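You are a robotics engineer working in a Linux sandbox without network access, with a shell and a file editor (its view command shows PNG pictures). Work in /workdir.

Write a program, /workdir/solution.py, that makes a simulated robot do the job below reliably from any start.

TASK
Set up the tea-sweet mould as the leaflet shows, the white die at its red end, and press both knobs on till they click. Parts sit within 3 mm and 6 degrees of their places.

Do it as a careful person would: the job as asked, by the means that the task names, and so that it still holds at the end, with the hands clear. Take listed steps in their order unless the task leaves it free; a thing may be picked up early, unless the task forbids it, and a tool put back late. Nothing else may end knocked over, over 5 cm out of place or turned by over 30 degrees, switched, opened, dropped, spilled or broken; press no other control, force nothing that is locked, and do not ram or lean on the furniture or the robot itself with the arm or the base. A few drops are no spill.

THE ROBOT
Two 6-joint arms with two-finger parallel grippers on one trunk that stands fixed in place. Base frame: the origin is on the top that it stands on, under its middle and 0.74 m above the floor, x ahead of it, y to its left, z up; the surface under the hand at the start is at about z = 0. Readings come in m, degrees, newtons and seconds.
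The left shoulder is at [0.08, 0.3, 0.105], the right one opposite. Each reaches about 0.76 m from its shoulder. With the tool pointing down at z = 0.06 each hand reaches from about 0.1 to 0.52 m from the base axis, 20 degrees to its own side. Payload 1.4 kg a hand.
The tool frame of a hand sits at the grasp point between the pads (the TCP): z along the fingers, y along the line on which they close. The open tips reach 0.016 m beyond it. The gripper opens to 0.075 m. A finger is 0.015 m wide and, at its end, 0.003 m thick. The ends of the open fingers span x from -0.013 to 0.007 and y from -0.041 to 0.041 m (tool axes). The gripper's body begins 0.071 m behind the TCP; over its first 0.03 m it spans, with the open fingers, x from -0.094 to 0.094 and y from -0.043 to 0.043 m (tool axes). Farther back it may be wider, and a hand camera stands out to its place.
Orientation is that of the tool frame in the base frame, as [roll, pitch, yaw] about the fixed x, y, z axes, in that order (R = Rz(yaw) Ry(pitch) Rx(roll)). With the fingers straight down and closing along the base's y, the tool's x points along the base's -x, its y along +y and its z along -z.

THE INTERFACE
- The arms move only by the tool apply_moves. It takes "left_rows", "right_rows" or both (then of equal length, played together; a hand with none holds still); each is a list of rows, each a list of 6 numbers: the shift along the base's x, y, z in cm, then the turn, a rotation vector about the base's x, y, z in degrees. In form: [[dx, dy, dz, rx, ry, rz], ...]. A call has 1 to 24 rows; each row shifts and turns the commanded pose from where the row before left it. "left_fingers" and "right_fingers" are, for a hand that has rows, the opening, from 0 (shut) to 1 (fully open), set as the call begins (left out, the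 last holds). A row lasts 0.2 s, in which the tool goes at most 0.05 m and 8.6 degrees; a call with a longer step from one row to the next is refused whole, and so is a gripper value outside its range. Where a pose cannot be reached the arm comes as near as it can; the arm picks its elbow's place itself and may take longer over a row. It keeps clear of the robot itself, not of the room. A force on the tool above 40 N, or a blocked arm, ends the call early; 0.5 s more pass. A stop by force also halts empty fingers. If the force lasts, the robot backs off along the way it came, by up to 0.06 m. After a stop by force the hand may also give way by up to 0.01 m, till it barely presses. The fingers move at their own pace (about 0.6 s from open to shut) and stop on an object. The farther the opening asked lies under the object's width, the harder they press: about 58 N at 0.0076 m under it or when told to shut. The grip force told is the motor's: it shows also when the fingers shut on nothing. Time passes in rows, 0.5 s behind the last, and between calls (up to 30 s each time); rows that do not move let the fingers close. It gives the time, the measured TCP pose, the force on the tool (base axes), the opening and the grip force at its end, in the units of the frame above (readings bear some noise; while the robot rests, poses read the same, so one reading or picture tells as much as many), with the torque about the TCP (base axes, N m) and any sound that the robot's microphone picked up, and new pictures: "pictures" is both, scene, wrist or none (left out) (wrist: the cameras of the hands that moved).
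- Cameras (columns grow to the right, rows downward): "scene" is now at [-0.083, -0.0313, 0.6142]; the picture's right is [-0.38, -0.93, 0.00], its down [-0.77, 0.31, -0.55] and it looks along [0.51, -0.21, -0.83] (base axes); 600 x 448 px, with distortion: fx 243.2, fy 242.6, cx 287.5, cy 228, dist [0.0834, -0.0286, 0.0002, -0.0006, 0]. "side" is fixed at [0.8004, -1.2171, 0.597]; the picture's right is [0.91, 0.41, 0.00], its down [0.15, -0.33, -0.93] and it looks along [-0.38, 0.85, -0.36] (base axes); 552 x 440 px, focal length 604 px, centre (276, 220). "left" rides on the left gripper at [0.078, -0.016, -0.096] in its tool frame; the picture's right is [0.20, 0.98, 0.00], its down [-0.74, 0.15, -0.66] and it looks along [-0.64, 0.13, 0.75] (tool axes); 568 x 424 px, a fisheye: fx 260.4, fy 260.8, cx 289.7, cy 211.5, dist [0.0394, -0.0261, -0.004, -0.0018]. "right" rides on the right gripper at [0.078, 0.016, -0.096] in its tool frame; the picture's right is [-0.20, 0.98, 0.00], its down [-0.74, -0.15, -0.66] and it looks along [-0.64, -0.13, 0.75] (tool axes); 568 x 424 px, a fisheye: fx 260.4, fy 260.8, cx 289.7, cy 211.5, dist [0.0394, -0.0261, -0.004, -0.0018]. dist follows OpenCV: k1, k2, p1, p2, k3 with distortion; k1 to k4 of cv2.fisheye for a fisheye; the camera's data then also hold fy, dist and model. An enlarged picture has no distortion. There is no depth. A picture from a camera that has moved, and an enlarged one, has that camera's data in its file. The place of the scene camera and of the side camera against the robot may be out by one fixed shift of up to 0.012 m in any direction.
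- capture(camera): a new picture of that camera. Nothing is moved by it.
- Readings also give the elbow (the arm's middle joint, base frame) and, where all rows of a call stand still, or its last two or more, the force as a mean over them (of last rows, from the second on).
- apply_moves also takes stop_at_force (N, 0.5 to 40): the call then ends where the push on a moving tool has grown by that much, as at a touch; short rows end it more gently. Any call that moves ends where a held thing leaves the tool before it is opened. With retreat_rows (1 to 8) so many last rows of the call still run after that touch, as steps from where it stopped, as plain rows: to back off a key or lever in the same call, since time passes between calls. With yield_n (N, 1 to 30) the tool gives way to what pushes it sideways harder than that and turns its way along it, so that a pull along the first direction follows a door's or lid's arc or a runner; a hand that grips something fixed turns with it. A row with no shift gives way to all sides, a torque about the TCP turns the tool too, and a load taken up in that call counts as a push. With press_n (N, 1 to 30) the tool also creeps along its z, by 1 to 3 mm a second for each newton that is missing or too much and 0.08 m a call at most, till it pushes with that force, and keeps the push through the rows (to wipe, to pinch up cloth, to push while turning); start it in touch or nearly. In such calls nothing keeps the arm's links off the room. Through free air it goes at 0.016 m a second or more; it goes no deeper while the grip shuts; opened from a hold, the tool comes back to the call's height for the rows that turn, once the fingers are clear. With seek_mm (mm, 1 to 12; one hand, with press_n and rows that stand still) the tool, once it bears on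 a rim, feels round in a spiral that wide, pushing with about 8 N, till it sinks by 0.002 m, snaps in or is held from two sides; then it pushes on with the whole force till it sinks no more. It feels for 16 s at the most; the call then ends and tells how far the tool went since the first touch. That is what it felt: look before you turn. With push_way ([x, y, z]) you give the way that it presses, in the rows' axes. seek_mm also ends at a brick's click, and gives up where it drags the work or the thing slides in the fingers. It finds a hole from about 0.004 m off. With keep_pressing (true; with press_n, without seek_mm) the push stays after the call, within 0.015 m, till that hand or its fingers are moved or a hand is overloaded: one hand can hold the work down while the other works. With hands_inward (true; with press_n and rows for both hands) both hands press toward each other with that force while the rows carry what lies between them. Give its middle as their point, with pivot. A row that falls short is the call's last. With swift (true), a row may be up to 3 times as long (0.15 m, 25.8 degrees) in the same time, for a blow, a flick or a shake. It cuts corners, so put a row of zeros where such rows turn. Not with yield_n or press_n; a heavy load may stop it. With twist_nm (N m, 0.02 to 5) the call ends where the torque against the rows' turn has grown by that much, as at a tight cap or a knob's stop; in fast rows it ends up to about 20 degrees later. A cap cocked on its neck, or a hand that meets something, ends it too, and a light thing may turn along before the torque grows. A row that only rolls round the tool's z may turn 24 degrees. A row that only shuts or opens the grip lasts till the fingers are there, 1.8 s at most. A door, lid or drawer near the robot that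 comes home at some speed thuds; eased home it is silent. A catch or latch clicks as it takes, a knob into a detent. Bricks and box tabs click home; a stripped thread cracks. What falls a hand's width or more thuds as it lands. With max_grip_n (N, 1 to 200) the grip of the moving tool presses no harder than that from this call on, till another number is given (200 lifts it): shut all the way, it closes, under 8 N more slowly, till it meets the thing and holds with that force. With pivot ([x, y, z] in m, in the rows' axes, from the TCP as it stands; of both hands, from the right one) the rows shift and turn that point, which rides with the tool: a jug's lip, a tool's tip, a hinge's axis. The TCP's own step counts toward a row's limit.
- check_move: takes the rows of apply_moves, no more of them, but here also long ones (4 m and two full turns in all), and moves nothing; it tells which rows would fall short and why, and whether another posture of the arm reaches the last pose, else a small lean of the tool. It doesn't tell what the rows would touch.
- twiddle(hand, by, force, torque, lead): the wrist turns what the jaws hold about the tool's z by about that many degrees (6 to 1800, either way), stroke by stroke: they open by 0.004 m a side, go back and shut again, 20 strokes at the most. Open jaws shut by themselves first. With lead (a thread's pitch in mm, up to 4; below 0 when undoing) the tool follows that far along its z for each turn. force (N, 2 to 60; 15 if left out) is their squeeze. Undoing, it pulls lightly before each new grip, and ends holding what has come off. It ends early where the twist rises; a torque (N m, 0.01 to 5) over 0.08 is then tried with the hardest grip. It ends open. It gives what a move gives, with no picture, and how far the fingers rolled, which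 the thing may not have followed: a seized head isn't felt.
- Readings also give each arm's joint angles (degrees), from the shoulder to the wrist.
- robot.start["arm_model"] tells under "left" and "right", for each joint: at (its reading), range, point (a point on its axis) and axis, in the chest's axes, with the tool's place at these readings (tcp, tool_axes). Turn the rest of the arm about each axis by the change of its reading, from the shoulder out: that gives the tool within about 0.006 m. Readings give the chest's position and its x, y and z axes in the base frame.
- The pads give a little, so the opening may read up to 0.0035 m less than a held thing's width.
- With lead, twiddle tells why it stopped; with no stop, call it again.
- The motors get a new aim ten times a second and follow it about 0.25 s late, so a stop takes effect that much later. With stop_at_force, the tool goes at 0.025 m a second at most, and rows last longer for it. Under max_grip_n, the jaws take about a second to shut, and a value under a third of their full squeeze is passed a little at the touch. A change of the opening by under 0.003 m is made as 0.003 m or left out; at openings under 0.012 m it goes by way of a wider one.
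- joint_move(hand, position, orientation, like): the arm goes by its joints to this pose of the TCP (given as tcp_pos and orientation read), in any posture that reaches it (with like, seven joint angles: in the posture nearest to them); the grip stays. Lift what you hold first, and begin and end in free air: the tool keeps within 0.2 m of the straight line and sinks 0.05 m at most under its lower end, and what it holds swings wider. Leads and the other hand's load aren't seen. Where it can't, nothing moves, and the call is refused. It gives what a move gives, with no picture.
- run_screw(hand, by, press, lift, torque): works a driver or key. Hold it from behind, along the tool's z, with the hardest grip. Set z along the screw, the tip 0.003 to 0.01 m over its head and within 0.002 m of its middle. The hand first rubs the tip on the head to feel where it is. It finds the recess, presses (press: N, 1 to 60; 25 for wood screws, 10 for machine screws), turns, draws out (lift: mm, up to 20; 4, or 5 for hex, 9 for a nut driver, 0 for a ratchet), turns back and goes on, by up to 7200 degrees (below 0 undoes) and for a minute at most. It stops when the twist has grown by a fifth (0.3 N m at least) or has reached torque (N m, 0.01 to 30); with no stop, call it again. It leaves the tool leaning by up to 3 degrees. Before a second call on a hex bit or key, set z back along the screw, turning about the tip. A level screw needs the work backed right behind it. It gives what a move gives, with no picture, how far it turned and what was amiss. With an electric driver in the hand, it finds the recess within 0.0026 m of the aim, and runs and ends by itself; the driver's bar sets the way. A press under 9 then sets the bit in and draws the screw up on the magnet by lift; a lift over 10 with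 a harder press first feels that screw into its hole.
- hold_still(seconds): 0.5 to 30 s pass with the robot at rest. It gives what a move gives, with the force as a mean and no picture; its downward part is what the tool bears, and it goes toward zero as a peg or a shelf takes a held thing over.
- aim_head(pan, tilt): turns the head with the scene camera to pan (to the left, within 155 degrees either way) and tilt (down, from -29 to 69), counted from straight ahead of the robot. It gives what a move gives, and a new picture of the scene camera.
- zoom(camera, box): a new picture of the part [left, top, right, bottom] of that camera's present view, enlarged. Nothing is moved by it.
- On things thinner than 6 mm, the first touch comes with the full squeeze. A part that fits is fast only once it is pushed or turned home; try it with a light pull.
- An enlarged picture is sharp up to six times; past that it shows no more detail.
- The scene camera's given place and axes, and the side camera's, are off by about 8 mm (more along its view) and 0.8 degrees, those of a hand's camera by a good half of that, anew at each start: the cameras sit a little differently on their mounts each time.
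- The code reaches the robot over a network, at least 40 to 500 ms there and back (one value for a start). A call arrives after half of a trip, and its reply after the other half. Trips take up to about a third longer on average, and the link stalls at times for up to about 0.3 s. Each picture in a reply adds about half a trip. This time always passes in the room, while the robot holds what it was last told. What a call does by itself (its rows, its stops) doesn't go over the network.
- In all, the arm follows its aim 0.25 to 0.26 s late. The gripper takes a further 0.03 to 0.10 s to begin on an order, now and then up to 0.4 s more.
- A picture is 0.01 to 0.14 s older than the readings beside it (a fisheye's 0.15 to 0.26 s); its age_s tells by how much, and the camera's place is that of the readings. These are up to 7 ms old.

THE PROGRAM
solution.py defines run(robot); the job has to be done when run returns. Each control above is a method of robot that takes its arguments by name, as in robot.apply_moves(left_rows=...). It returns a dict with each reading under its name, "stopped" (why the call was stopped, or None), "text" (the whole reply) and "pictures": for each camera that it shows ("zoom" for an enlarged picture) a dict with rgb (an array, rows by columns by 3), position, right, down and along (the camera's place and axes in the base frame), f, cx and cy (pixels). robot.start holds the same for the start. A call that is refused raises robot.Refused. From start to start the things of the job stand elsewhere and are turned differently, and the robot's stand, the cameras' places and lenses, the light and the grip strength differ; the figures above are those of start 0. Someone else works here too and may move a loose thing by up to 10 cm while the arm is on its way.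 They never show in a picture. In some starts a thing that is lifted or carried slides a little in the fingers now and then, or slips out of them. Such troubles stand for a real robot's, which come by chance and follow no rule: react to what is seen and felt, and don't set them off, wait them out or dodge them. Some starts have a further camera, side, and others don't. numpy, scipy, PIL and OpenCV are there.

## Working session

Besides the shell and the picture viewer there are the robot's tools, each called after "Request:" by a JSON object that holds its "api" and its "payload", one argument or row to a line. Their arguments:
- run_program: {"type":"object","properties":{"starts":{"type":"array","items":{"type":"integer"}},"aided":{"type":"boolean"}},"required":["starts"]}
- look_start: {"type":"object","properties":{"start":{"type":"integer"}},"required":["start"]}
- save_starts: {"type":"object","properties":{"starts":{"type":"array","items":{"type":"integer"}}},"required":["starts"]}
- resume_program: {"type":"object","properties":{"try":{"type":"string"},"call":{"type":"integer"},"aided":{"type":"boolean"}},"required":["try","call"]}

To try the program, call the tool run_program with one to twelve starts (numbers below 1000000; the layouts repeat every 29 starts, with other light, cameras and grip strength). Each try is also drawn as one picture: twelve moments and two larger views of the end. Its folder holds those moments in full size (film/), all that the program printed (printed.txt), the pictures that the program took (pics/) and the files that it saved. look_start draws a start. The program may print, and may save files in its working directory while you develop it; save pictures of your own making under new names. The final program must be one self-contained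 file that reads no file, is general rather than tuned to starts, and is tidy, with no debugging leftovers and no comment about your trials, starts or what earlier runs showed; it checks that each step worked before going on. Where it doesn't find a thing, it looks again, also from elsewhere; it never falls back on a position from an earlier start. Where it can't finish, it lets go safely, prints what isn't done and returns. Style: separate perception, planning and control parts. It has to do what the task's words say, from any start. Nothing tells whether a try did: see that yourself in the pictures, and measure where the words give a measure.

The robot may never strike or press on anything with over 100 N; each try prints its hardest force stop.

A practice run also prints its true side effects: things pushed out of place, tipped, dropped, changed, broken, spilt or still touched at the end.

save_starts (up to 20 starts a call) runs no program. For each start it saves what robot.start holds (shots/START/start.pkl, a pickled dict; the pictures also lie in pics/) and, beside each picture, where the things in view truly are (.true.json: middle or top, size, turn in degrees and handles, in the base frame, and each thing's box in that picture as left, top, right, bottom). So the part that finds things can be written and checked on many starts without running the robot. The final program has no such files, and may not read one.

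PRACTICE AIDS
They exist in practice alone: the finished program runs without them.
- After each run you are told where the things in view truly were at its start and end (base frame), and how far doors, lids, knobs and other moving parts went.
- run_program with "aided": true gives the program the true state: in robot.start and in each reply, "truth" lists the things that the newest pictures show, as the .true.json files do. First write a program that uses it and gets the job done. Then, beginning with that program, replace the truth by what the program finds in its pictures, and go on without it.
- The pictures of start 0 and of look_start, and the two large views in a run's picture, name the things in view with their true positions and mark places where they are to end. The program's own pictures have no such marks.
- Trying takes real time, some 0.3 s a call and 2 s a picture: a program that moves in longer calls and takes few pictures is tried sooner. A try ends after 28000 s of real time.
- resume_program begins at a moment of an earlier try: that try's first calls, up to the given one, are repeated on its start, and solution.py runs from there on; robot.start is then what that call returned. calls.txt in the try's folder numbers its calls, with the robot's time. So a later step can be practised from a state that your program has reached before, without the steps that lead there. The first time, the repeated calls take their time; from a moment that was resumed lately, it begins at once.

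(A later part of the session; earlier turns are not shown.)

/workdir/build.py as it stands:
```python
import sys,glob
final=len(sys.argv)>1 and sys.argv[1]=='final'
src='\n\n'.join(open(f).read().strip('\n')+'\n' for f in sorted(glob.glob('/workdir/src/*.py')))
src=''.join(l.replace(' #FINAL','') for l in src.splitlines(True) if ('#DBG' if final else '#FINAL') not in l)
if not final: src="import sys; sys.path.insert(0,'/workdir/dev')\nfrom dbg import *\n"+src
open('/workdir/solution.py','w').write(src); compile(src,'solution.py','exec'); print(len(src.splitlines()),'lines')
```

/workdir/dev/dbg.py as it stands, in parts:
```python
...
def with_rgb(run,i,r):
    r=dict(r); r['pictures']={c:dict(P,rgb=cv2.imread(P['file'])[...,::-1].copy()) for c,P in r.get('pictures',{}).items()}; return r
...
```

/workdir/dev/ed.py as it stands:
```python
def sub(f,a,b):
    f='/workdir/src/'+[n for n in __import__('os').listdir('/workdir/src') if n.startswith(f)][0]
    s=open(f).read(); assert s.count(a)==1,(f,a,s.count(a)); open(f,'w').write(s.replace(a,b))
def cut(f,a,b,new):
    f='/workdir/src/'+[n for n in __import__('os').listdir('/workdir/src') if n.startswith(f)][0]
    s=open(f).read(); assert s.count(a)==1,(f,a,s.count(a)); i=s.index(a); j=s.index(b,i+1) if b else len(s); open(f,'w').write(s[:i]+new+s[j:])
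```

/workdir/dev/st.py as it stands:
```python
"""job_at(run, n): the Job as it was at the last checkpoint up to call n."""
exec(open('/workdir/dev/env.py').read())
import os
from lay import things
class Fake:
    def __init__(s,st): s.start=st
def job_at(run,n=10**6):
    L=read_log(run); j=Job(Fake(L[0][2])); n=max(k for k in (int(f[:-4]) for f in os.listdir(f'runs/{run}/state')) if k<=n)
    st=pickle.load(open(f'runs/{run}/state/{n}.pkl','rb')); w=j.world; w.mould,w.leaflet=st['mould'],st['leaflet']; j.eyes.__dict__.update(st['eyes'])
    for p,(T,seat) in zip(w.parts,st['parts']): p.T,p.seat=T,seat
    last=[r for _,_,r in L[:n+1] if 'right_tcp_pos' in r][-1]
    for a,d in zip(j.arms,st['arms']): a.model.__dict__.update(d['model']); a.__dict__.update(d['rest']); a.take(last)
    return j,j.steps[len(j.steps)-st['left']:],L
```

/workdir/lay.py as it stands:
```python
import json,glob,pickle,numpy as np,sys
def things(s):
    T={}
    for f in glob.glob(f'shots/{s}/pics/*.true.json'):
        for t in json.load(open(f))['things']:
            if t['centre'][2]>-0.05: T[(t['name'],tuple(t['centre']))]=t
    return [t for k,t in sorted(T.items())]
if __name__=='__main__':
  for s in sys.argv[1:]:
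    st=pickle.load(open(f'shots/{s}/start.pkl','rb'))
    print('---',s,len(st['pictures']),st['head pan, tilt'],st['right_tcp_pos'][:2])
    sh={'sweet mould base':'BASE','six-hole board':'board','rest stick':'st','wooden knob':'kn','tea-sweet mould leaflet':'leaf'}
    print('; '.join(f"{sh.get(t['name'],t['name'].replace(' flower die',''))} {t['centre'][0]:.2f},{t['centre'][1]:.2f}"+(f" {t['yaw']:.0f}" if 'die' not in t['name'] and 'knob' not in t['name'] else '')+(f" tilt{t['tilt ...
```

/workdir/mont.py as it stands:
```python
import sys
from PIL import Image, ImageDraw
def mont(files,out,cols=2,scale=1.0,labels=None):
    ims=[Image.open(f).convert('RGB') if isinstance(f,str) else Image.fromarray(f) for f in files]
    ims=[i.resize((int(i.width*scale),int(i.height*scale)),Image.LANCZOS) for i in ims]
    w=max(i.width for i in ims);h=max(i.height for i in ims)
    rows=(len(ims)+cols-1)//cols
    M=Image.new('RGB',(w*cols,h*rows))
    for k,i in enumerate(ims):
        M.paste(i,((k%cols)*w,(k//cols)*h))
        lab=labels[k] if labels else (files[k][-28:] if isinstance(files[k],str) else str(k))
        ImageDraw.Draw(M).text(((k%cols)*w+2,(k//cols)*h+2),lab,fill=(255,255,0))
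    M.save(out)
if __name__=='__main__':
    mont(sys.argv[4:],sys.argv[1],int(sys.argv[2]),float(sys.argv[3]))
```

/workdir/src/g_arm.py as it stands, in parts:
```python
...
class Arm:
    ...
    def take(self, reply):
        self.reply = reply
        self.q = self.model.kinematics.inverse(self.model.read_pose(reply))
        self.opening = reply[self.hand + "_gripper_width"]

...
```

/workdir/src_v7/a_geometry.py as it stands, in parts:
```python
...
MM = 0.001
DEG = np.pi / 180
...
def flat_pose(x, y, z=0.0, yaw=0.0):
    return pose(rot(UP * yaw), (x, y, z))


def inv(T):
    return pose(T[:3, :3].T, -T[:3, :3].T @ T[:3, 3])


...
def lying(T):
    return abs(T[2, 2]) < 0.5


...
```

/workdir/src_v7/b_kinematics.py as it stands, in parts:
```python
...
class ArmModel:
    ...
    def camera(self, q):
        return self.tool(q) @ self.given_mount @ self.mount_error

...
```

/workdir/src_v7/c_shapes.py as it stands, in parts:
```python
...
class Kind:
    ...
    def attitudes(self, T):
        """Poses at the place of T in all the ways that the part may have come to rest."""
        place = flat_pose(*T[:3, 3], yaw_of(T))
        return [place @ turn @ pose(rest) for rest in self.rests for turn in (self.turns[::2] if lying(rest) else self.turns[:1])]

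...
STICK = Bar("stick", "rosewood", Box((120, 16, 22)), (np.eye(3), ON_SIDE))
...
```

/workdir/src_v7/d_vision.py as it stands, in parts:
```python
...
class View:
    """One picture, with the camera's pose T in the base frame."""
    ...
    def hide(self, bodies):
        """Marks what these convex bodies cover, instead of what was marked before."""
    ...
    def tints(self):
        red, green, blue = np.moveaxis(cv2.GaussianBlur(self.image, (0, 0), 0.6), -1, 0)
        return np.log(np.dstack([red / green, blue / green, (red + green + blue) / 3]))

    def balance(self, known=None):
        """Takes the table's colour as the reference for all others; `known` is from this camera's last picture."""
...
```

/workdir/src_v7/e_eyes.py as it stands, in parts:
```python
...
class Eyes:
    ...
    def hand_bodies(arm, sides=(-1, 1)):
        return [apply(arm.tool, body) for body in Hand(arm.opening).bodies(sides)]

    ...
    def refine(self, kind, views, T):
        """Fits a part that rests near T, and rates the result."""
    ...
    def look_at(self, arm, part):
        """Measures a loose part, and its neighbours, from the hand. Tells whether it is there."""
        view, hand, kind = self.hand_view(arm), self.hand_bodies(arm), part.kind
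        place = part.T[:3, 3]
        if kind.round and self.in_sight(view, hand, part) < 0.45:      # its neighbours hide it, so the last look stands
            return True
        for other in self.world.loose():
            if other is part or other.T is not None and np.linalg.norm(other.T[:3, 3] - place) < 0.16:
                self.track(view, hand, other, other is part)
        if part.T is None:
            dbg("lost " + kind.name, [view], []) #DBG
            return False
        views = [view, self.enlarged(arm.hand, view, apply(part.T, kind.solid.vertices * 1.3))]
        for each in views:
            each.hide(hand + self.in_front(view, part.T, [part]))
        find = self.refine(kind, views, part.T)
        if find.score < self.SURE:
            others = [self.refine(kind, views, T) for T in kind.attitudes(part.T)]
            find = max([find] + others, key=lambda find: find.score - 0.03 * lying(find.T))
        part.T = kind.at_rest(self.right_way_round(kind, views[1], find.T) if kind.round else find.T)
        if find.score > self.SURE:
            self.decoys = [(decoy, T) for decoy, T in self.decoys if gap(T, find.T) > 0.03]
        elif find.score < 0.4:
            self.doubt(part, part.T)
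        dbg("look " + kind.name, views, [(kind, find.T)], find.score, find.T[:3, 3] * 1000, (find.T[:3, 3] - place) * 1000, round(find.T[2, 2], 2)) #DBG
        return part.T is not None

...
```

```bash
cd /workdir && for s in 265 294; do sed -n '/checkpoint: 10/,$p' runs/024_start$s/dbg.txt | cut -c1-230; done; ls runs/024_start294/dbg | tail -14
```

```text
[79 171s] checkpoint: 10
[79 171s] draw: 5.66 [ -1.31  72.63  44.45 -11.61  86.1   87.  ] [-94.38  54.48  -0.  ] [ 817.37 -287.96   10.95]
[84 185s] look stick: 0.71 [ 817.21 -290.58   10.69] [-0.15 -2.62 -0.26] 1.0
[87 194s] settle: [ 0.08 -0.25  7.75] [ 0.02 -0.78  0.45 -0.42  0.2  -0.14] [-0.07 -0.08  0.01 -0.08 -0.01 -0.07]
[88 198s] settle: [-0.79  0.91  3.03] [ 0.08 -0.61  0.75 -0.39  0.03 -0.02] [-0.08  0.24 -0.17  0.09 -0.09 -0.02]
[90 200s] stroke: [ 802.95 -256.62   19.25] [ 805.22 -256.76   21.95] [-7.3, -0.8, 3.3] [[0.814, -0.297, 0.011], [0.273, -0.07, 0.033]]
[92 203s] stroke: [ 766.44 -239.7    19.7 ] [ 805.22 -256.76   21.95] [8.2, 0.2, 1.8] [[0.78, -0.282, 0.011], [0.273, -0.07, 0.033]]
[94 206s] stroke: [ 715.69 -208.38   19.69] [ 805.22 -256.76   21.95] [7.4, -0.4, 1.4] [[0.729, -0.25, 0.011], [0.273, -0.07, 0.033]]
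[97 212s] track stick: 0.6 [(0.56, 5)]
[98 212s] look stick: 0.62 [ 731.23 -241.8    10.5 ] [ 8.4  -5.7  -0.19] 1.0
[98 212s] plan stick: right 12.64 [  8.23  59.52  51.82  24.08 106.77  64.82] tilt 29.57 33.0 [-42.94  -5.65  12.69] False [ 0.34 -0.45  0.01]
[101 220s] track stick: 0.6 [(0.56, 11)]
[102 220s] look stick: 0.62 [ 731.28 -240.91   10.7 ] [0.05 0.9  0.2 ] 1.0
[102 220s] plan stick: right 12.12 [  8.31  59.55  51.71  24.16 106.78  64.83] tilt 29.57 33.0 [-42.94  -5.65  12.69] False [ 0.34 -0.45  0.01]
[105 230s] settle: [-1.51  2.41 -0.79] [ 0.27 -0.22  0.49 -0.1   0.18  0.14] [-0.08  0.34 -0.33  0.17 -0.07 -0.  ]
[106 235s] settle: [-0.61  0.81 -0.28] [ 0.13 -0.17  0.39 -0.2   0.2   0.2 ] [-0.18  0.42 -0.53  0.21 -0.14 -0.06]
[107 235s] track stick: 0.58 [(0.46, 9)]
[108 235s] look stick: 0.58 [ 732.01 -243.46   10.65] [ 0.73 -2.55 -0.05] 1.0
[111 245s] second descent: 0.0 2.85
[112 246s] grip: 14.8 57.1 [5.24 0.4  8.09]
[115 259s] settle: [-1.36  1.05 -0.78] [ 0.1  -0.29  0.31  0.09  0.19 -0.05] [-0.16  0.34 -0.48  0.2  -0.15 -0.1 ]
[116 263s] set down: [ 347.57 -457.57   19.82] [-0.5, -1.5, 5.1]
[119 269s] plan stick: right 2.89 [-29.11   8.15 116.83  47.83  90.19   2.87] tilt 10.0 0.0 [-46.74   0.    15.47] False None
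[123 274s] look stick: 0.86 [ 354.46 -452.46   11.05] [ 6.89  5.11 -8.77] 1.0
[123 274s] plan stick: right 2.34 [-27.83   9.61 117.26  45.93  90.12   2.59] tilt 10.0 0.0 [-46.74   0.    15.47] False None
[125 282s] settle: [-0.63  1.16  0.7 ] [-0.03 -0.39  0.29 -0.03 -0.27  0.24] [-0.14  0.32 -0.42  0.12 -0.16 -0.06]
[127 282s] look stick: 0.75 [ 354.35 -453.69   11.07] [-0.11 -1.23  0.02] 1.0
[130 290s] grip: 14.8 57.2 [0.11 0.52 0.39]
[133 295s] inspect stick: (85, 98) [ 0.29 -0.15 -0.3   0.09 -0.48 -0.11] (367, 384) [-0.36  1.22  0.42 -0.06  0.14  0.35]
[134 300s] settle: [-1.41  0.57 -0.9 ] [ 0.05 -0.2   0.5  -0.25 -0.07  0.25] [-0.09  0.34 -0.37  0.09 -0.04 -0.11]
[136 300s] inspect stick: (89, 100) [-0.51 -0.23  1.17  0.25 -0.27 -0.05] (313, 343) [ 0.55 -0.48 -0.03  0.01 -0.03 -0.17]
[136 300s] aim: 1.91 [ 1.07  1.55  9.71 -0.09 -0.27 -0.02]
[137 305s] lowered: -3.0 [ 1.06 -0.96 -0.6  -0.4  -0.44  0.04] [1.1, 0.0, 1.5]
[138 308s] lowered: -3.0 [ 1.51 -0.82 -0.7  -0.41 -0.54  0.04] [0.2, -0.7, 0.8]
[138 308s] centre: 1.36
[139 311s] centre: 0.57
[144 317s] check stick: (100, 124) (488, 510) [-0.07 -0.19 -0.05  0.22  0.47 -0.06] [0.87]
[144 317s] checkpoint: 9
[86 180s] checkpoint: 10
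[86 180s] draw: 5.99 [ -1.3   73.27  43.11 -10.95  86.19  87.36] [-95.98  55.31  -0.  ] [ 823.26 -289.16   10.96]
[91 194s] look stick: 0.68 [ 821.38 -291.25   10.67] [-1.87 -2.09 -0.29] 1.0
[94 203s] settle: [-0.57 -0.61  7.67] [-0.08 -0.94  0.82 -0.68 -0.16 -0.25] [-0.1  -0.05 -0.11 -0.21 -0.07 -0.1 ]
[95 208s] settle: [-1.43  0.06  1.36] [-0.   -0.71  1.31 -0.8  -0.03  0.04] [-0.07  0.33 -0.44  0.07 -0.01  0.  ]
[97 210s] stroke: [ 808.68 -257.07   18.59] [ 810.09 -257.07   21.96] [-1.7, 0.6, 3.8] [[0.815, -0.297, 0.011], [0.273, -0.071, 0.033]]
[99 212s] stroke: [ 773.18 -241.45   18.99] [ 810.09 -257.07   21.96] [9.5, -1.5, 2.2] [[0.782, -0.283, 0.011], [0.273, -0.071, 0.033]]
[101 216s] stroke: [ 721.18 -209.96   18.85] [ 810.09 -257.07   21.96] [5.5, -0.8, 2.2] [[0.731, -0.251, 0.011], [0.273, -0.071, 0.033]]
[104 222s] track stick: 0.59 [(0.51, 10)]
[105 222s] look stick: 0.58 [ 736.04 -243.69   11.01] [10.64 -7.76  0.34] 1.0
[105 222s] plan stick: right 12.88 [  8.7   57.69  55.21  22.23 105.92  64.28] tilt 29.57 33.0 [-52.94  -5.65  12.69] False [ 0.33 -0.48  0.01]
[108 229s] track stick: 0.67 [(0.67, 2)]
[109 229s] look stick: 0.65 [ 736.41 -242.19   10.89] [ 0.37  1.5  -0.11] 1.0
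[109 229s] plan stick: right 12.22 [  8.79  57.81  55.01  22.28 105.82  64.18] tilt 29.57 33.0 [-52.94  -5.65  12.69] False [ 0.33 -0.48  0.01]
[112 240s] settle: [-0.07  0.29 -0.99] [ 0.01  0.02  0.19 -0.22 -0.07  0.03] [-0.05  0.43 -0.67  0.27  0.   -0.01]
[113 240s] track stick: 0.7 [(0.69, 2)]
[114 240s] look stick: 0.71 [ 737.14 -244.43   10.53] [ 0.73 -2.24 -0.36] 1.0
[117 248s] grip: 14.7 56.4 [3.33 1.81 9.27]
[120 261s] settle: [ 0.5  -0.05  0.26] [ 0.08  0.   -0.03 -0.08 -0.   -0.  ] [-0.04  0.29 -0.52  0.25  0.02 -0.02]
[121 265s] set down: [ 337.5  -489.3    19.35] [-1.3, 1.4, 5.4]
[124 271s] plan stick: right 2.89 [-34.98   9.   115.83  47.93  90.29   2.93] tilt 10.0 0.0 [-46.74   0.    15.47] False None
[127 276s] track stick: 0.05 [(0.87, 22)]
[128 276s] look stick: 0.87 [ 358.1  -491.59   10.8 ] [20.6  -2.29 -8.55] 1.0
[128 276s] plan stick: right 2.31 [-33.33  13.42 112.53  46.77  90.44   3.89] tilt 10.0 0.0 [-46.74   0.    15.47] False None
[131 279s] look stick: 0.76 [ 356.06 -490.88   10.74] [-2.04  0.71 -0.07] 1.0
[131 279s] plan stick: right 2.3 [-33.47  13.   113.08  46.65  90.33   3.26] tilt 10.0 0.0 [-46.74   0.    15.47] False None
[133 286s] settle: [-0.13  0.17  0.54] [-0.04 -0.2   0.11 -0.05 -0.11  0.  ] [-0.03  0.14 -0.25  0.14  0.01 -0.01]
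[135 286s] look stick: 0.84 [ 348.08 -485.22   11.05] [-7.99  5.66  0.32] 1.0
[135 286s] plan stick: right 2.3 [-33.32  10.99 115.48  46.28  90.5    4.22] tilt 10.0 0.0 [-46.74   0.    15.47] False None
[137 293s] settle: [-0.41  0.82 -1.56] [ 0.11  0.08  0.28 -0.2   0.03  0.04] [-0.02  0.22 -0.29  0.16  0.05 -0.01]
[139 293s] look stick: 0.81 [ 348.07 -485.61   11.13] [-0.01 -0.39  0.08] 1.0
[142 301s] grip: 15.0 57.0 [ 0.8  -0.42  1.05]
[145 306s] inspect stick: (93, 103) [-0.06 -0.06  0.16  0.07 -0.72 -0.12] (375, 386) [-1.12  1.55  0.78  0.15  0.09  0.27]
[146 312s] settle: [-0.21  0.46 -0.86] [ 0.08  0.05  0.13 -0.12  0.01  0.06] [-0.04  0.13 -0.29  0.17  0.03 -0.02]
[148 312s] inspect stick: (93, 104) [-0.68 -0.15  1.54  0.21 -0.25 -0.26] (326, 344) [ 0.83 -0.12 -0.51 -0.05 -0.1  -0.18]
[148 312s] aim: 2.44 [ 1.7   1.23  9.67 -0.12 -0.24  0.42]
[149 316s] settle: [-0.6   0.14 -1.06] [ 0.02  0.33 -0.24  0.35 -0.02  0.05] [-0.07  0.11 -0.34  0.22  0.02 -0.04]
[151 316s] inspect stick: (90, 104) [-0.25 -0.12  0.75  0.15 -0.36 -0.06] (326, 343) [ 0.5  -0.34  0.47 -0.03  0.11 -0.1 ]
[151 316s] aim: 1.32 [ 0.62  1.04  9.56  0.05 -0.08  0.1 ]
[152 321s] lowered: -3.0 [ 0.54  0.39 -0.97 -0.17 -0.45  0.18] [-0.3, 0.1, 0.8]
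[153 323s] lowered: -3.0 [ 0.58  0.62 -1.07 -0.06 -0.37 -0.01] [1.1, -0.2, 0.9]
[153 323s] centre: 0.46
[158 329s] check stick: (107, 128) (474, 492) [-2.06 -0.   -0.53  0.24 -0.16 -0.68] [0.75]
[158 329s] checkpoint: 9
077_inspect_stick.jpg
086_check_stick.jpg
091_look_stick.jpg
105_look_stick.jpg
109_look_stick.jpg
114_look_stick.jpg
128_look_stick.jpg
131_look_stick.jpg
135_look_stick.jpg
139_look_stick.jpg
145_inspect_stick.jpg
148_inspect_stick.jpg
151_inspect_stick.jpg
158_check_stick.jpg
```

```bash
cd /workdir/runs/024_start294/dbg && python /workdir/mont.py /workdir/v/a.png 2 0.5 091_look_stick.jpg 105_look_stick.jpg 114_look_stick.jpg 128_look_stick.jpg 131_look_stick.jpg 148_inspect_stick.jpg 151_inspect_stick.jpg 158_check_stick.jpg
```

```text
(no output)
```

View /workdir/v/a.png

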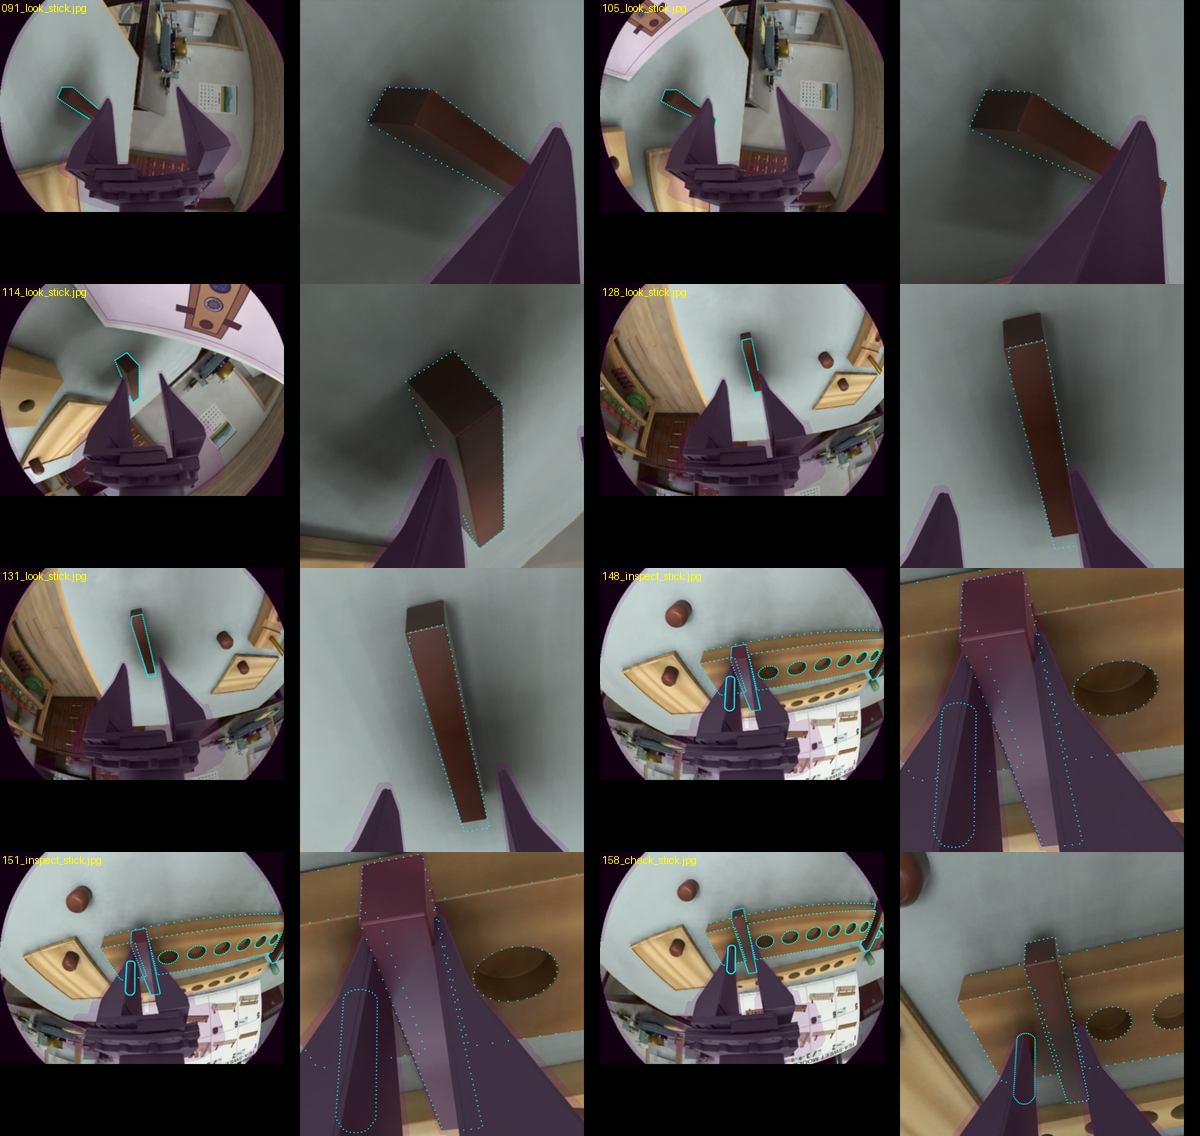

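```bash
cd /workdir && cat src/d_vision.py; cat dev/rp.py
```

```text
# =====================================================================================================
# Perception
# =====================================================================================================

# The shades of each colour against the table's: log(red / green), log(blue / green), their spread, and the
# range of log brightness. The further shades are those of shadow, sheen and mirrored wood.
COLOURS = {
    "white": [(0.06, -0.02, 0.03, -0.5, 0.8), (0.14, -0.08, 0.035, -0.8, -0.1)],
    "black": [(0.06, 0.04, 0.06, -4.0, -0.65), (0.2, -0.08, 0.06, -4.0, -1.4), (0.33, -0.25, 0.08, -4.0, -1.75)],
    "blue": [(-0.30, 0.46, 0.16, -1.8, 0.2)],
    "green": [(-0.28, -0.26, 0.11, -1.4, 0.3)],
    "pink": [(0.40, 0.09, 0.08, -0.6, 0.5), (0.5, 0.02, 0.06, -1.0, -0.3)],
    "yellow": [(0.20, -0.95, 0.15, -1.2, 0.4)],
    "rosewood": [(0.56, -0.19, 0.09, -2.5, -0.8), (0.7, -0.42, 0.09, -2.6, -1.5), (0.42, -0.08, 0.05, -1.4, -0.7),
                 (0.31, -0.03, 0.04, -1.0, -0.5), (0.22, 0.0, 0.035, -0.7, -0.1)],
    "table": [(0.0, 0.0, 0.028, -0.7, 0.3)],
    "tray wood": [(0.35, -0.30, 0.05, -1.6, -0.55), (0.26, -0.2, 0.04, -1.1, -0.4)],
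    "mould wood": [(0.34, -0.44, 0.06, -1.3, 0.3)],
    "light wood": [(0.22, -0.37, 0.06, -1.1, 0.4)],
    "red": [(1.1, -0.05, 0.25, -0.9, 0.2)],
}
PART_COLOURS = (*DIE_ORDER, "rosewood")


class View:
    """One picture, with the camera's pose T in the base frame."""

    def __init__(self, picture, T=None):
        self.T = camera_pose(picture) if T is None else T
        self.focal = np.array([picture["f"], picture.get("fy", picture["f"])])
        self.centre = np.array([picture["cx"], picture["cy"]]) - 0.5
        self.model, self.dist = picture.get("model"), picture.get("dist")
        self.image = cv2.GaussianBlur(picture["rgb"].astype(np.float32), (0, 0), 0.7) + 4
        self.size = np.array(self.image.shape[1::-1])
        self.blind = cv2.dilate((self.image.max(2) < 14).astype(np.uint8), np.ones((15, 15))) * (self.model == "fisheye")
        self.hidden = self.blind.copy()
        self.table = None
        self._odds, self._shares = None, {}

    @property
    def eye(self):
        return self.T[:3, 3]

    def project(self, points):
        x, y, z = np.moveaxis(apply(inv(self.T), points), -1, 0)
        k = self.dist
        if self.model == "fisheye":
            r = np.hypot(x, y) + 1e-12
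            angle = np.arctan2(r, z)
            scale = angle * np.polyval([*k[::-1], 1], np.minimum(angle, 1.3) ** 2) / r
        else:
            scale = 1 / np.maximum(z, 2e-3)
            if self.model == "radial":
                scale *= np.polyval([k[1], k[0], 1], np.minimum((x * x + y * y) * scale ** 2, 2.0))
        return np.stack([x * scale, y * scale], -1) * self.focal + self.centre

    def rays(self, pixels):
        flat = (np.asarray(pixels, float) - self.centre) / self.focal
        seen = np.linalg.norm(flat, axis=-1, keepdims=True) + 1e-12
        true, k = seen, self.dist
        for _ in range(6 if self.model else 0):
            terms = [*k[::-1], 1] if self.model == "fisheye" else [k[1], k[0], 1]
            true = seen / np.polyval(terms, np.minimum(true, 1.3) ** 2)
        angle = true if self.model == "fisheye" else np.arctan(true)
        return np.concatenate([flat / seen * np.sin(angle), np.cos(angle)], -1) @ self.T[:3, :3].T

    def on_plane(self, pixels, z):
        rays = self.rays(pixels)
        return self.eye + rays * ((z - self.eye[2]) / np.minimum(rays[..., 2:], -1e-3))

    def lookup(self, image, pixels):
        x, y = np.moveaxis(np.clip(np.rint(pixels), 0, self.size - 1).astype(int), -1, 0)
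        return image[y, x]

    def shows(self, pixels):
        return ((pixels > 3) & (pixels < self.size - 4)).all(-1) & (self.lookup(self.hidden, pixels) == 0)

    def hide(self, bodies):
        """Marks what these convex bodies cover, instead of what was marked before."""
        covered = np.zeros_like(self.blind)
        for vertices in bodies:
            if ((vertices - self.eye) @ self.T[:3, 2]).max() > 0.02:
                polygon = self.project(outline(vertices, self.eye, 60)[0])
                cv2.fillPoly(covered, [np.clip(polygon, -2e4, 2e4).round().astype(np.int32)], 1)
        self.hidden = self.blind | cv2.dilate(covered, np.ones((2 * int(self.focal[0] / 200) + 3,) * 2))

    def tints(self):
        red, green, blue = np.moveaxis(cv2.GaussianBlur(self.image, (0, 0), 0.6), -1, 0)
        return np.log(np.dstack([red / green, blue / green, (red + green + blue) / 3]))

    def balance(self, known=None):
        """Takes the table's colour as the reference for all others; `known` is from this camera's last picture."""
        grid = np.stack(np.meshgrid(np.arange(0.1, 0.55, 0.005), np.arange(-0.6, 0.35, 0.005), 0.0), -1).reshape(-1, 3)
        pixels = self.project(grid)
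        tints = self.lookup(self.tints(), pixels[self.shows(pixels)])
        self.table = np.array([-0.07, -0.01, 5.0]) if known is None else known
        for width in (0.2, 0.08, 0.04) if known is None else (0.04,):
            near = (np.linalg.norm(tints[:, :2] - self.table[:2], axis=1) < width) & (tints[:, 2] > self.table[2] - 0.8)
            if near.sum() > 150:
                self.table = np.r_[np.median(tints[near, :2], axis=0), np.percentile(tints[near, 2], 65)]
        return self.table

    def share(self, colour):
        """For each pixel, from 0 to 1, how surely it has this colour."""
        if self._odds is None:
            a, b, light = np.moveaxis(self.tints() - self.table.astype(np.float32), -1, 0)

            def odds(a0, b0, spread, darkest, lightest):
                miss = ((a - a0) ** 2 + (b - b0) ** 2) / spread ** 2 + ((light - np.clip(light, darkest, lightest)) / 0.1) ** 2
                return np.square(np.square(6 / (6 + miss)))

            self._odds = {name: np.max([odds(*shade) for shade in shades], axis=0) for name, shades in COLOURS.items()}
        if colour not in self._shares:
            rivals = sum(odds * (0.3 if name in PART_COLOURS and colour in PART_COLOURS else 1)
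                         for name, odds in self._odds.items() if name != colour)
            self._shares[colour] = self._odds[colour] / (self._odds[colour] + rivals + 0.002)
        return self._shares[colour]


def project_edges(view, T, shape):
    """The shape's edge points that the view shows: base-frame points, pixels and outward normals in the picture."""
    points, tangents = shape.edges(apply(inv(T), view.eye))
    points = apply(T, points)
    pixels = view.project(points)
    along = unit(view.project(points + tangents @ T[:3, :3].T * 1e-4) - pixels)
    shown = view.shows(pixels)
    return points[shown], pixels[shown], np.c_[along[:, 1], -along[:, 0]][shown]


def find_edges(view, pixels, normals, reach, colour):
    """How far along each normal the picture's edge lies, and how clear it is. With a colour, that has to end there."""
    steps = np.arange(-np.ceil(reach) - 3, np.ceil(reach) + 3.1, 0.5)

    def profile(image):
        lines = [(pixels + side * normals[:, ::-1] * (1, -1))[:, None] + steps[:, None] * normals[:, None]
                 for side in (-1.2, 0, 1.2)]
        return sum(cv2.remap(image, at.astype(np.float32), None, cv2.INTER_LINEAR, borderMode=cv2.BORDER_REPLICATE)
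                   for at in lines) / 3

    values = profile(view.image)
    slope = np.linalg.norm(values[:, 2:] - values[:, :-2], axis=2)
    before, here, after = slope[:, 4:-6], slope[:, 5:-5], slope[:, 6:-4]
    clear = np.minimum(here / (values[:, 6:-6].mean(2) + 30) / 0.1, 1) * ((here >= before) & (here > after))
    if colour:
        share = profile(view.share(colour))
        inner, outer = share[:, :-12] + share[:, 2:-10], share[:, 12:] + share[:, 10:-2]
        clear = clear * np.clip((inner - outer) * 0.7 + 0.3, 0.15, 1)
    best = (clear * (1 + 0.002 * here) * np.exp(-0.5 * (steps[6:-6] / reach) ** 2)).argmax(1)
    a, b, c, clear = (column[np.arange(len(best)), best] for column in (before, here, after, clear))
    return steps[6:-6][best] + 0.25 * np.clip((a - c) / (a - 2 * b + c - 1e-6), -2, 2), clear


@dataclass
class Fit:
    T: np.ndarray
    information: np.ndarray     # about a shift and a turn of the shape's origin, in base axes
    matched: int                # edge points that lie on an edge of the picture
    shown: int
    quality: float              # up to 1; it counts clear edges for more than faint ones

    def good(self, least, share):
        return self.matched >= max(least, share * self.shown)


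def fit_pose(shape, views, start, spread, prior=None, axes=None, reaches=(7, 5, 3, 2, 1.2, 0.8, 0.8)):
    """Moves a shape until its edges lie on the pictures' edges.

    `spread` tells how far it may be from `prior`: three shifts and three turns, along and about the
    frame `axes` (base axes at the shape's origin, if left out). `reaches` are search ranges in mm.
    """
    T, prior = start, start if prior is None else prior
    axes = pose(p=prior[:3, 3]) if axes is None else axes
    stiffness = np.diag(np.asarray(spread, float) ** -2)
    for reach in reaches:
        rows, misses, weights, scales = [np.zeros((0, 6))], [[]], [[]], [[]]
        for view in views:
            points, pixels, normals = project_edges(view, T, shape)
            if len(points) == 0:
                continue
            slopes = np.stack([((view.project(points + step) - pixels) * normals).sum(1) for step in np.eye(3) * 1e-5], 1) / 1e-5
            span = np.clip(reach * MM * np.median(np.linalg.norm(slopes, axis=1)), 2, 30)
            miss, clear = find_edges(view, pixels, normals, span, shape.colour if shape.solid_colour and reach >= 2 else None)
            rows.append(np.c_[slopes, np.cross(points - axes[:3, 3], slopes)] @ np.kron(np.eye(2), axes[:3, :3]))
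            misses.append(miss), weights.append(clear * (clear > 0.08)), scales.append(np.full(len(miss), span / 3.5))
        J, miss, weight, scale = np.vstack(rows), *map(np.concatenate, (misses, weights, scales))
        offset, step = untwist(inv(axes) @ T @ inv(prior) @ axes), np.zeros(6)
        for widen in (3, 2, 1, 1, 1):
            w = weight / (1 + ((miss - J @ step) / (scale * widen)) ** 2) / np.maximum(scale * 2, 0.8) ** 2
            step = np.linalg.solve(J.T * w @ J + stiffness, J.T * w @ miss - stiffness @ offset)
        T = axes @ twist(step) @ inv(axes) @ T
    to_base = np.kron(np.eye(2), axes[:3, :3])
    to_base[:3, 3:] = np.cross(axes[:3, :3].T, T[:3, 3] - axes[:3, 3]).T
    J = J @ np.linalg.inv(to_base)
    matched = (abs(miss - J @ to_base @ step) < 1.6 * scale) & (weight > 0.15)
    return Fit(T, J.T * w @ J, int(matched.sum()), len(miss), np.sqrt(weight[matched]).sum() / (len(miss) + 15))


def turned_guesses(shape, view, T, span, count=4):
    """The likeliest poses of a shape if the camera looks up to `span` degrees off its given direction."""
    points, _, normals = project_edges(view, T, shape)
    if len(points) < 20:
        return [T]
    light = np.log(view.image + 30)
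    across, down = cv2.Sobel(light, -1, 1, 0) / 8, cv2.Sobel(light, -1, 0, 1) / 8
    slopes = [np.linalg.norm(across * np.cos(a) + down * np.sin(a), axis=2) for a in np.arange(8) * np.pi / 8]
    evidence = np.dstack([cv2.GaussianBlur(np.minimum(slope, 0.06), (0, 0), view.focal[0] / 130) for slope in slopes])
    evidence = (evidence - 0.7 * evidence.mean(2, keepdims=True)) * (view.hidden == 0)[..., None]
    bins = np.rint(np.arctan2(normals[:, 1], normals[:, 0]) / np.pi * 8).astype(int) % 8
    pans, rolls = np.arange(-span, span + 0.1, 0.7), np.arange(-span, span + 0.1, 1.5)
    turns = np.radians(list(itertools.product(pans, pans, rolls)))
    moves = [view.T @ pose(rot(turn)) @ inv(view.T) for turn in turns]
    scores = np.array([view.lookup(evidence, view.project(apply(move, points)))[np.arange(len(bins)), bins].mean()
                       for move in moves])
    guesses = []
    for _ in range(count):
        best = scores.argmax()
        guesses.append(moves[best] @ T)
        scores[np.linalg.norm(turns - turns[best], axis=1) < 3 * DEG] = -1
    return guesses


def colour_match(kind, view, T, shifts=np.zeros((1, 3))):
    """For the part at each shift of T, up to 1: how well its colour fills its outline and ends there."""
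    share = view.share(kind.colour)
    means = []
    for probes, least in zip(kind.probes(apply(inv(T), view.eye)), (0.75, 0.6)):
        pixels = view.project(apply(T, probes) + shifts[:, None])
        shown = view.shows(pixels)
        means.append((view.lookup(share, pixels) * shown).sum(1) / np.maximum(shown.sum(1), least * len(probes)))
    return means[0] * (1 - means[1]) ** 1.5


def relief(view, face):
    """How much fine detail the middle of a face with this pose shows, or None if it is not well in view."""
    steps = np.arange(-12, 12.1, 0.4) * MM
    grid = np.stack(np.meshgrid(steps, steps, 0.0), -1)[:, :, 0]
    pixels, middle = view.project(apply(face, grid)), np.linalg.norm(grid, axis=2) < 7 * MM
    if unit(apply(inv(face), view.eye))[2] < 0.35 or view.shows(pixels[middle]).mean() < 0.9:
        return None
    light = np.log(view.lookup(cv2.GaussianBlur(view.image.mean(2), (0, 0), 1.0), pixels) + 60)
    return np.percentile(abs(cv2.GaussianBlur(light, (0, 0), 0.8) - cv2.GaussianBlur(light, (0, 0), 2))[middle], 85)


def search(kind, view, allowed, floor=TRAY_FLOOR / 2, rests=(np.eye(3),)):
    """Poses in which the part may rest in this picture, with their scores. `allowed` picks the places to try."""
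    mask = ((view.share(kind.colour) > 0.5) & (view.hidden == 0)).astype(np.uint8)
    count, labels, stats, _ = cv2.connectedComponentsWithStats(cv2.morphologyEx(mask, cv2.MORPH_OPEN, np.ones((2, 2))))
    size = np.ptp(kind.solid.vertices, axis=0)
    pitch, yaw_step = (3 * MM, 15 * DEG) if kind.round else (4 * MM, 6 * DEG) if kind is STICK else (10 * MM, 4 * DEG)
    found = []
    for label in np.flatnonzero(stats[1:, 4] > 25) + 1:
        pixels = np.argwhere(labels == label)[:, ::-1]
        for rest in rests:
            height = floor + kind.depth(rest)
            if kind is LEAFLET:
                spots = view.on_plane(pixels, 0.02) * (1, 1, 0)
            else:
                spots = view.on_plane(pixels, height)
            spots = np.unique(np.round(spots[allowed(spots), :2] / pitch), axis=0) * pitch
            if len(spots) * pitch ** 2 < 0.3 * size[0] * size[1]:
                continue
            spots = spots[::len(spots) // 1500 + 1]
            middle = spots.mean(0)
            shifts = np.c_[spots - middle, np.zeros(len(spots))]
            spin = 1e-9 if kind.round and upright(rest) else 2 * np.pi if kind is LEAFLET else np.pi
            poses = [flat_pose(*middle, height, yaw) @ pose(rest) for yaw in np.arange(0, spin, yaw_step)]
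            scores = np.array([colour_match(kind, view, T, shifts) for T in poses])
            for _ in range(2):
                turn, spot = np.unravel_index(scores.argmax(), scores.shape)
                if scores[turn, spot] > 0.25:
                    found.append((scores[turn, spot], shifted(poses[turn], shifts[spot])))
                scores[:, np.linalg.norm(shifts - shifts[spot], axis=1) < size[1] * 1.3] = 0
    return sorted(found, key=lambda hit: -hit[0])

exec(open('/workdir/dev/env.py').read())
import shutil; shutil.rmtree('/workdir/v/dbg',ignore_errors=True)
try: run(Replay(sys.argv[1]))
except End: pass
```

```bash
cd /workdir && cat > dev/q17.py <<'E'
exec(open('/workdir/dev/st.py').read())
import re,glob
for d in sys.argv[1:]:
    run=d.split('/')[-1]
    try: job,_,L=job_at(run,0+min(int(f[:-4]) for f in os.listdir(f'runs/{run}/state')))
    except Exception: continue
    txt=open(f'runs/{run}/dbg.txt').read()
    for n,sc,p in re.findall(r'\[(\d+) \d+s\] look stick: (\S+) \[(.*?)\]',txt):
        n=int(n); p=np.array(p.split(),float)/1000; cam=L[n][1]['camera']; arm=[a for a in job.arms if a.hand==cam][0]
        last=[r for _,_,r in L[:n] if 'right_tcp_pos' in r][-1]; arm.take(last)
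        v=View(with_rgb(run,0,L[n-1][2])['pictures'][cam],arm.model.camera(arm.q)); hand=job.eyes.hand_bodies(arm); v.hide(hand); v.balance(job.eyes.tints.get(cam))
        z=View(with_rgb(run,0,L[n][2])['pictures']['zoom'],v.T); z.table=v.table; z.hide(hand)
        tr=[t for t in L[n][2].get('truth',[])+L[n-1][2].get('truth',[]) if 'stick' in t['name']]
        if not tr: continue
        t=min(tr,key=lambda t:np.linalg.norm(np.array(t['centre'])-p)); T=flat_pose(*p,(t['yaw']+90)*DEG)
        fs=[job.eyes.refine(STICK,[v,z],T@flat_pose(x*MM,0)) for x in (0,-11,11)]
        xs=[(inv(T)@f.T)[0,3]*1000 for f in fs]; b=int(np.argmax([f.score for f in fs]))
        print(run,n,sc,' '.join(f'{x:6.1f}:{f.score:.2f}' for x,f in zip(xs,fs)),'<<<' if abs(xs[b])>3 else '')
E
(python dev/q17.py runs/024_* runs/021_start23* runs/021_start24* > /tmp/a.txt & python dev/q17.py runs/021_start2[56]* > /tmp/b.txt; wait; cat /tmp/a.txt /tmp/b.txt)
```

```text
024_start265 56 0.87   -0.0:0.87   -0.0:0.87    0.0:0.87 
024_start265 60 0.72    0.0:0.72    0.0:0.72    0.0:0.72 
024_start265 84 0.71   -0.0:0.69   -0.0:0.69    0.0:0.69 
024_start265 98 0.62   -0.4:0.53   -7.5:0.46    0.1:0.62 
024_start265 102 0.62    0.1:0.59    0.0:0.59    0.1:0.58 
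024_start265 108 0.58   -0.0:0.56   -0.1:0.56   -0.0:0.57 
024_start265 123 0.86    0.0:0.86    0.0:0.86   11.7:0.78 
024_start265 127 0.75   -0.0:0.75   -0.0:0.75   -4.4:0.67 
024_start294 56 0.89    0.0:0.89   -0.0:0.88    0.0:0.89 
024_start294 60 0.75    0.0:0.75    0.0:0.75   -0.0:0.75 
024_start294 91 0.68    0.0:0.68   -0.0:0.68    0.0:0.68 
024_start294 105 0.58    0.0:0.58    0.0:0.58    0.0:0.59 
024_start294 109 0.65   -0.1:0.66   -0.1:0.65   -0.1:0.66 
024_start294 114 0.71   -0.0:0.69   -0.1:0.69    0.2:0.69 
024_start294 128 0.87   -0.0:0.88  -12.0:0.95    0.0:0.87 <<<
024_start294 131 0.76    0.0:0.76  -10.1:0.83    0.0:0.76 <<<
024_start294 135 0.84   -0.0:0.84    0.0:0.84    0.0:0.84 
024_start294 139 0.81    0.0:0.79    0.0:0.79    0.0:0.79 
021_start233 49 0.97    0.0:0.97   -0.0:0.97    0.0:0.97 
021_start233 53 0.88    0.0:0.88    0.0:0.88    0.0:0.88 
021_start233 76 0.93    0.0:0.93    0.0:0.93   12.3:0.78 
021_start233 80 0.96   -0.0:0.96    0.0:0.96   11.9:0.80 
021_start234 49 0.87    0.0:0.87    0.0:0.87   12.2:0.73 
021_start234 53 0.91   -0.0:0.91    0.0:0.91   12.3:0.79 
021_start234 75 0.9   -0.1:0.84   -3.8:0.86   -0.1:0.84 <<<
021_start234 79 0.93    0.0:0.85   -0.0:0.94    0.0:0.85 
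021_start235 56 0.96   -0.0:0.95    0.0:0.95   -0.0:0.95 
021_start235 61 0.87    0.0:0.88   -0.0:0.88    0.0:0.88 
021_start235 75 0.96   -0.0:0.96   -0.0:0.96    0.0:0.96 
021_start235 79 0.97    0.0:0.97    0.0:0.97   -0.0:0.97 
021_start235 101 0.95    0.0:0.95    0.0:0.95   -0.0:0.95 
021_start235 106 0.74    0.0:0.74    0.0:0.74   -0.0:0.74 
021_start235 110 0.75    0.0:0.76    0.0:0.76   -0.0:0.76 
021_start242 51 0.91   -0.0:0.91    0.0:0.91   13.5:0.77 
021_start242 55 0.92   -0.0:0.92    0.0:0.92   11.8:0.79 
021_start242 78 0.89    0.0:0.91   -0.0:0.91   10.4:0.76 
021_start242 81 0.96    0.0:0.96   -3.9:0.82   -0.0:0.96 
021_start242 85 0.96    0.0:0.95    0.0:0.96   -0.0:0.95 
021_start249 48 0.85   -0.0:0.84   -0.0:0.85   13.4:0.70 
021_start249 52 0.9    0.0:0.90    0.0:0.90   12.2:0.78 
021_start249 74 0.93    0.0:0.93   -0.6:0.95    7.9:0.81 
021_start249 78 0.91    0.0:0.91    0.0:0.90    7.6:0.79 
021_start250 52 0.9   -0.0:0.90   -0.0:0.90    0.0:0.90 
021_start250 56 0.75   -0.0:0.75    0.0:0.75   -0.0:0.75 
021_start250 81 0.76    0.0:0.76   -0.1:0.77    0.1:0.76 
021_start250 87 0.63   -0.0:0.63   -0.0:0.63    0.0:0.63 
021_start250 102 0.96    0.0:0.96    0.0:0.96    0.0:0.96 
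021_start250 107 0.96   -0.0:0.97    0.0:0.97   -0.0:0.97 
021_start252 48 0.95   -0.0:0.95   -0.0:0.94    0.0:0.95 
021_start252 52 0.94   -0.0:0.94    0.0:0.94   -0.0:0.94 
021_start252 74 0.88   -0.0:0.88    0.0:0.88    9.4:0.73 
021_start252 78 0.89   -0.0:0.89    0.0:0.89   -0.0:0.89 
021_start254 46 0.89    0.0:0.88    0.0:0.89   13.4:0.74 
021_start254 50 0.91   -0.0:0.91   -0.0:0.91   13.3:0.75 
021_start254 72 0.91    0.0:0.91    0.0:0.91   13.8:0.76 
021_start254 76 0.92   -0.0:0.92   -0.0:0.92   13.2:0.77 
021_start255 48 0.88   -0.0:0.88   -0.0:0.88   12.2:0.74 
021_start255 52 0.94    0.0:0.94    0.0:0.94   11.8:0.78 
021_start255 74 0.92    0.0:0.92   -0.7:0.91   13.6:0.78 
021_start255 78 0.95   -0.0:0.95    0.0:0.95   -0.0:0.95 
021_start257 46 0.86   -0.0:0.86   -0.0:0.86   13.7:0.73 
021_start257 51 0.91    0.0:0.91   -0.0:0.91   13.6:0.76 
021_start257 73 0.91    0.0:0.91   -0.8:0.89   14.0:0.76 
021_start257 77 0.92   -0.0:0.92   -0.0:0.92   13.2:0.76 
021_start259 48 0.88    0.0:0.88    0.0:0.88    0.0:0.88 
021_start259 52 0.88    0.0:0.89    0.0:0.87   -0.0:0.89 
021_start259 74 0.91   -0.0:0.91    0.0:0.91   -0.0:0.91 
021_start259 79 0.92    0.0:0.92    0.0:0.92   -0.0:0.92 
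021_start260 48 0.88    0.0:0.87    0.0:0.87   12.1:0.74 
021_start260 52 0.9    0.0:0.90    0.0:0.90   12.0:0.77 
021_start260 74 0.91    0.0:0.91    0.0:0.90   13.4:0.76 
021_start260 78 0.92    0.0:0.92    0.0:0.92   -0.0:0.92 
```

```bash
cd /workdir/dev && cat > /tmp/e5.py <<'E'
from ed import *
sub('e_','''        if find.score < self.SURE:
            others = [self.refine(kind, views, T) for T in kind.attitudes(part.T)]
            find = max([find] + others, key=lambda find: find.score - 0.03 * lying(find.T))
''','''        starts = kind.attitudes(part.T) if find.score < self.SURE else []
        if kind is STICK:       # the upper and the lower edge of its end look alike
            starts += [find.T @ flat_pose(x * MM, 0) for x in (-11, 11)]
        find = max([find] + [self.refine(kind, views, T) for T in starts], key=lambda find: find.score - 0.03 * lying(find.T))
''')
E
PYTHONPATH=. python /tmp/e5.py && cd .. && echo stick > dev/drop.txt && python build.py
```

```text
2322 lines
```

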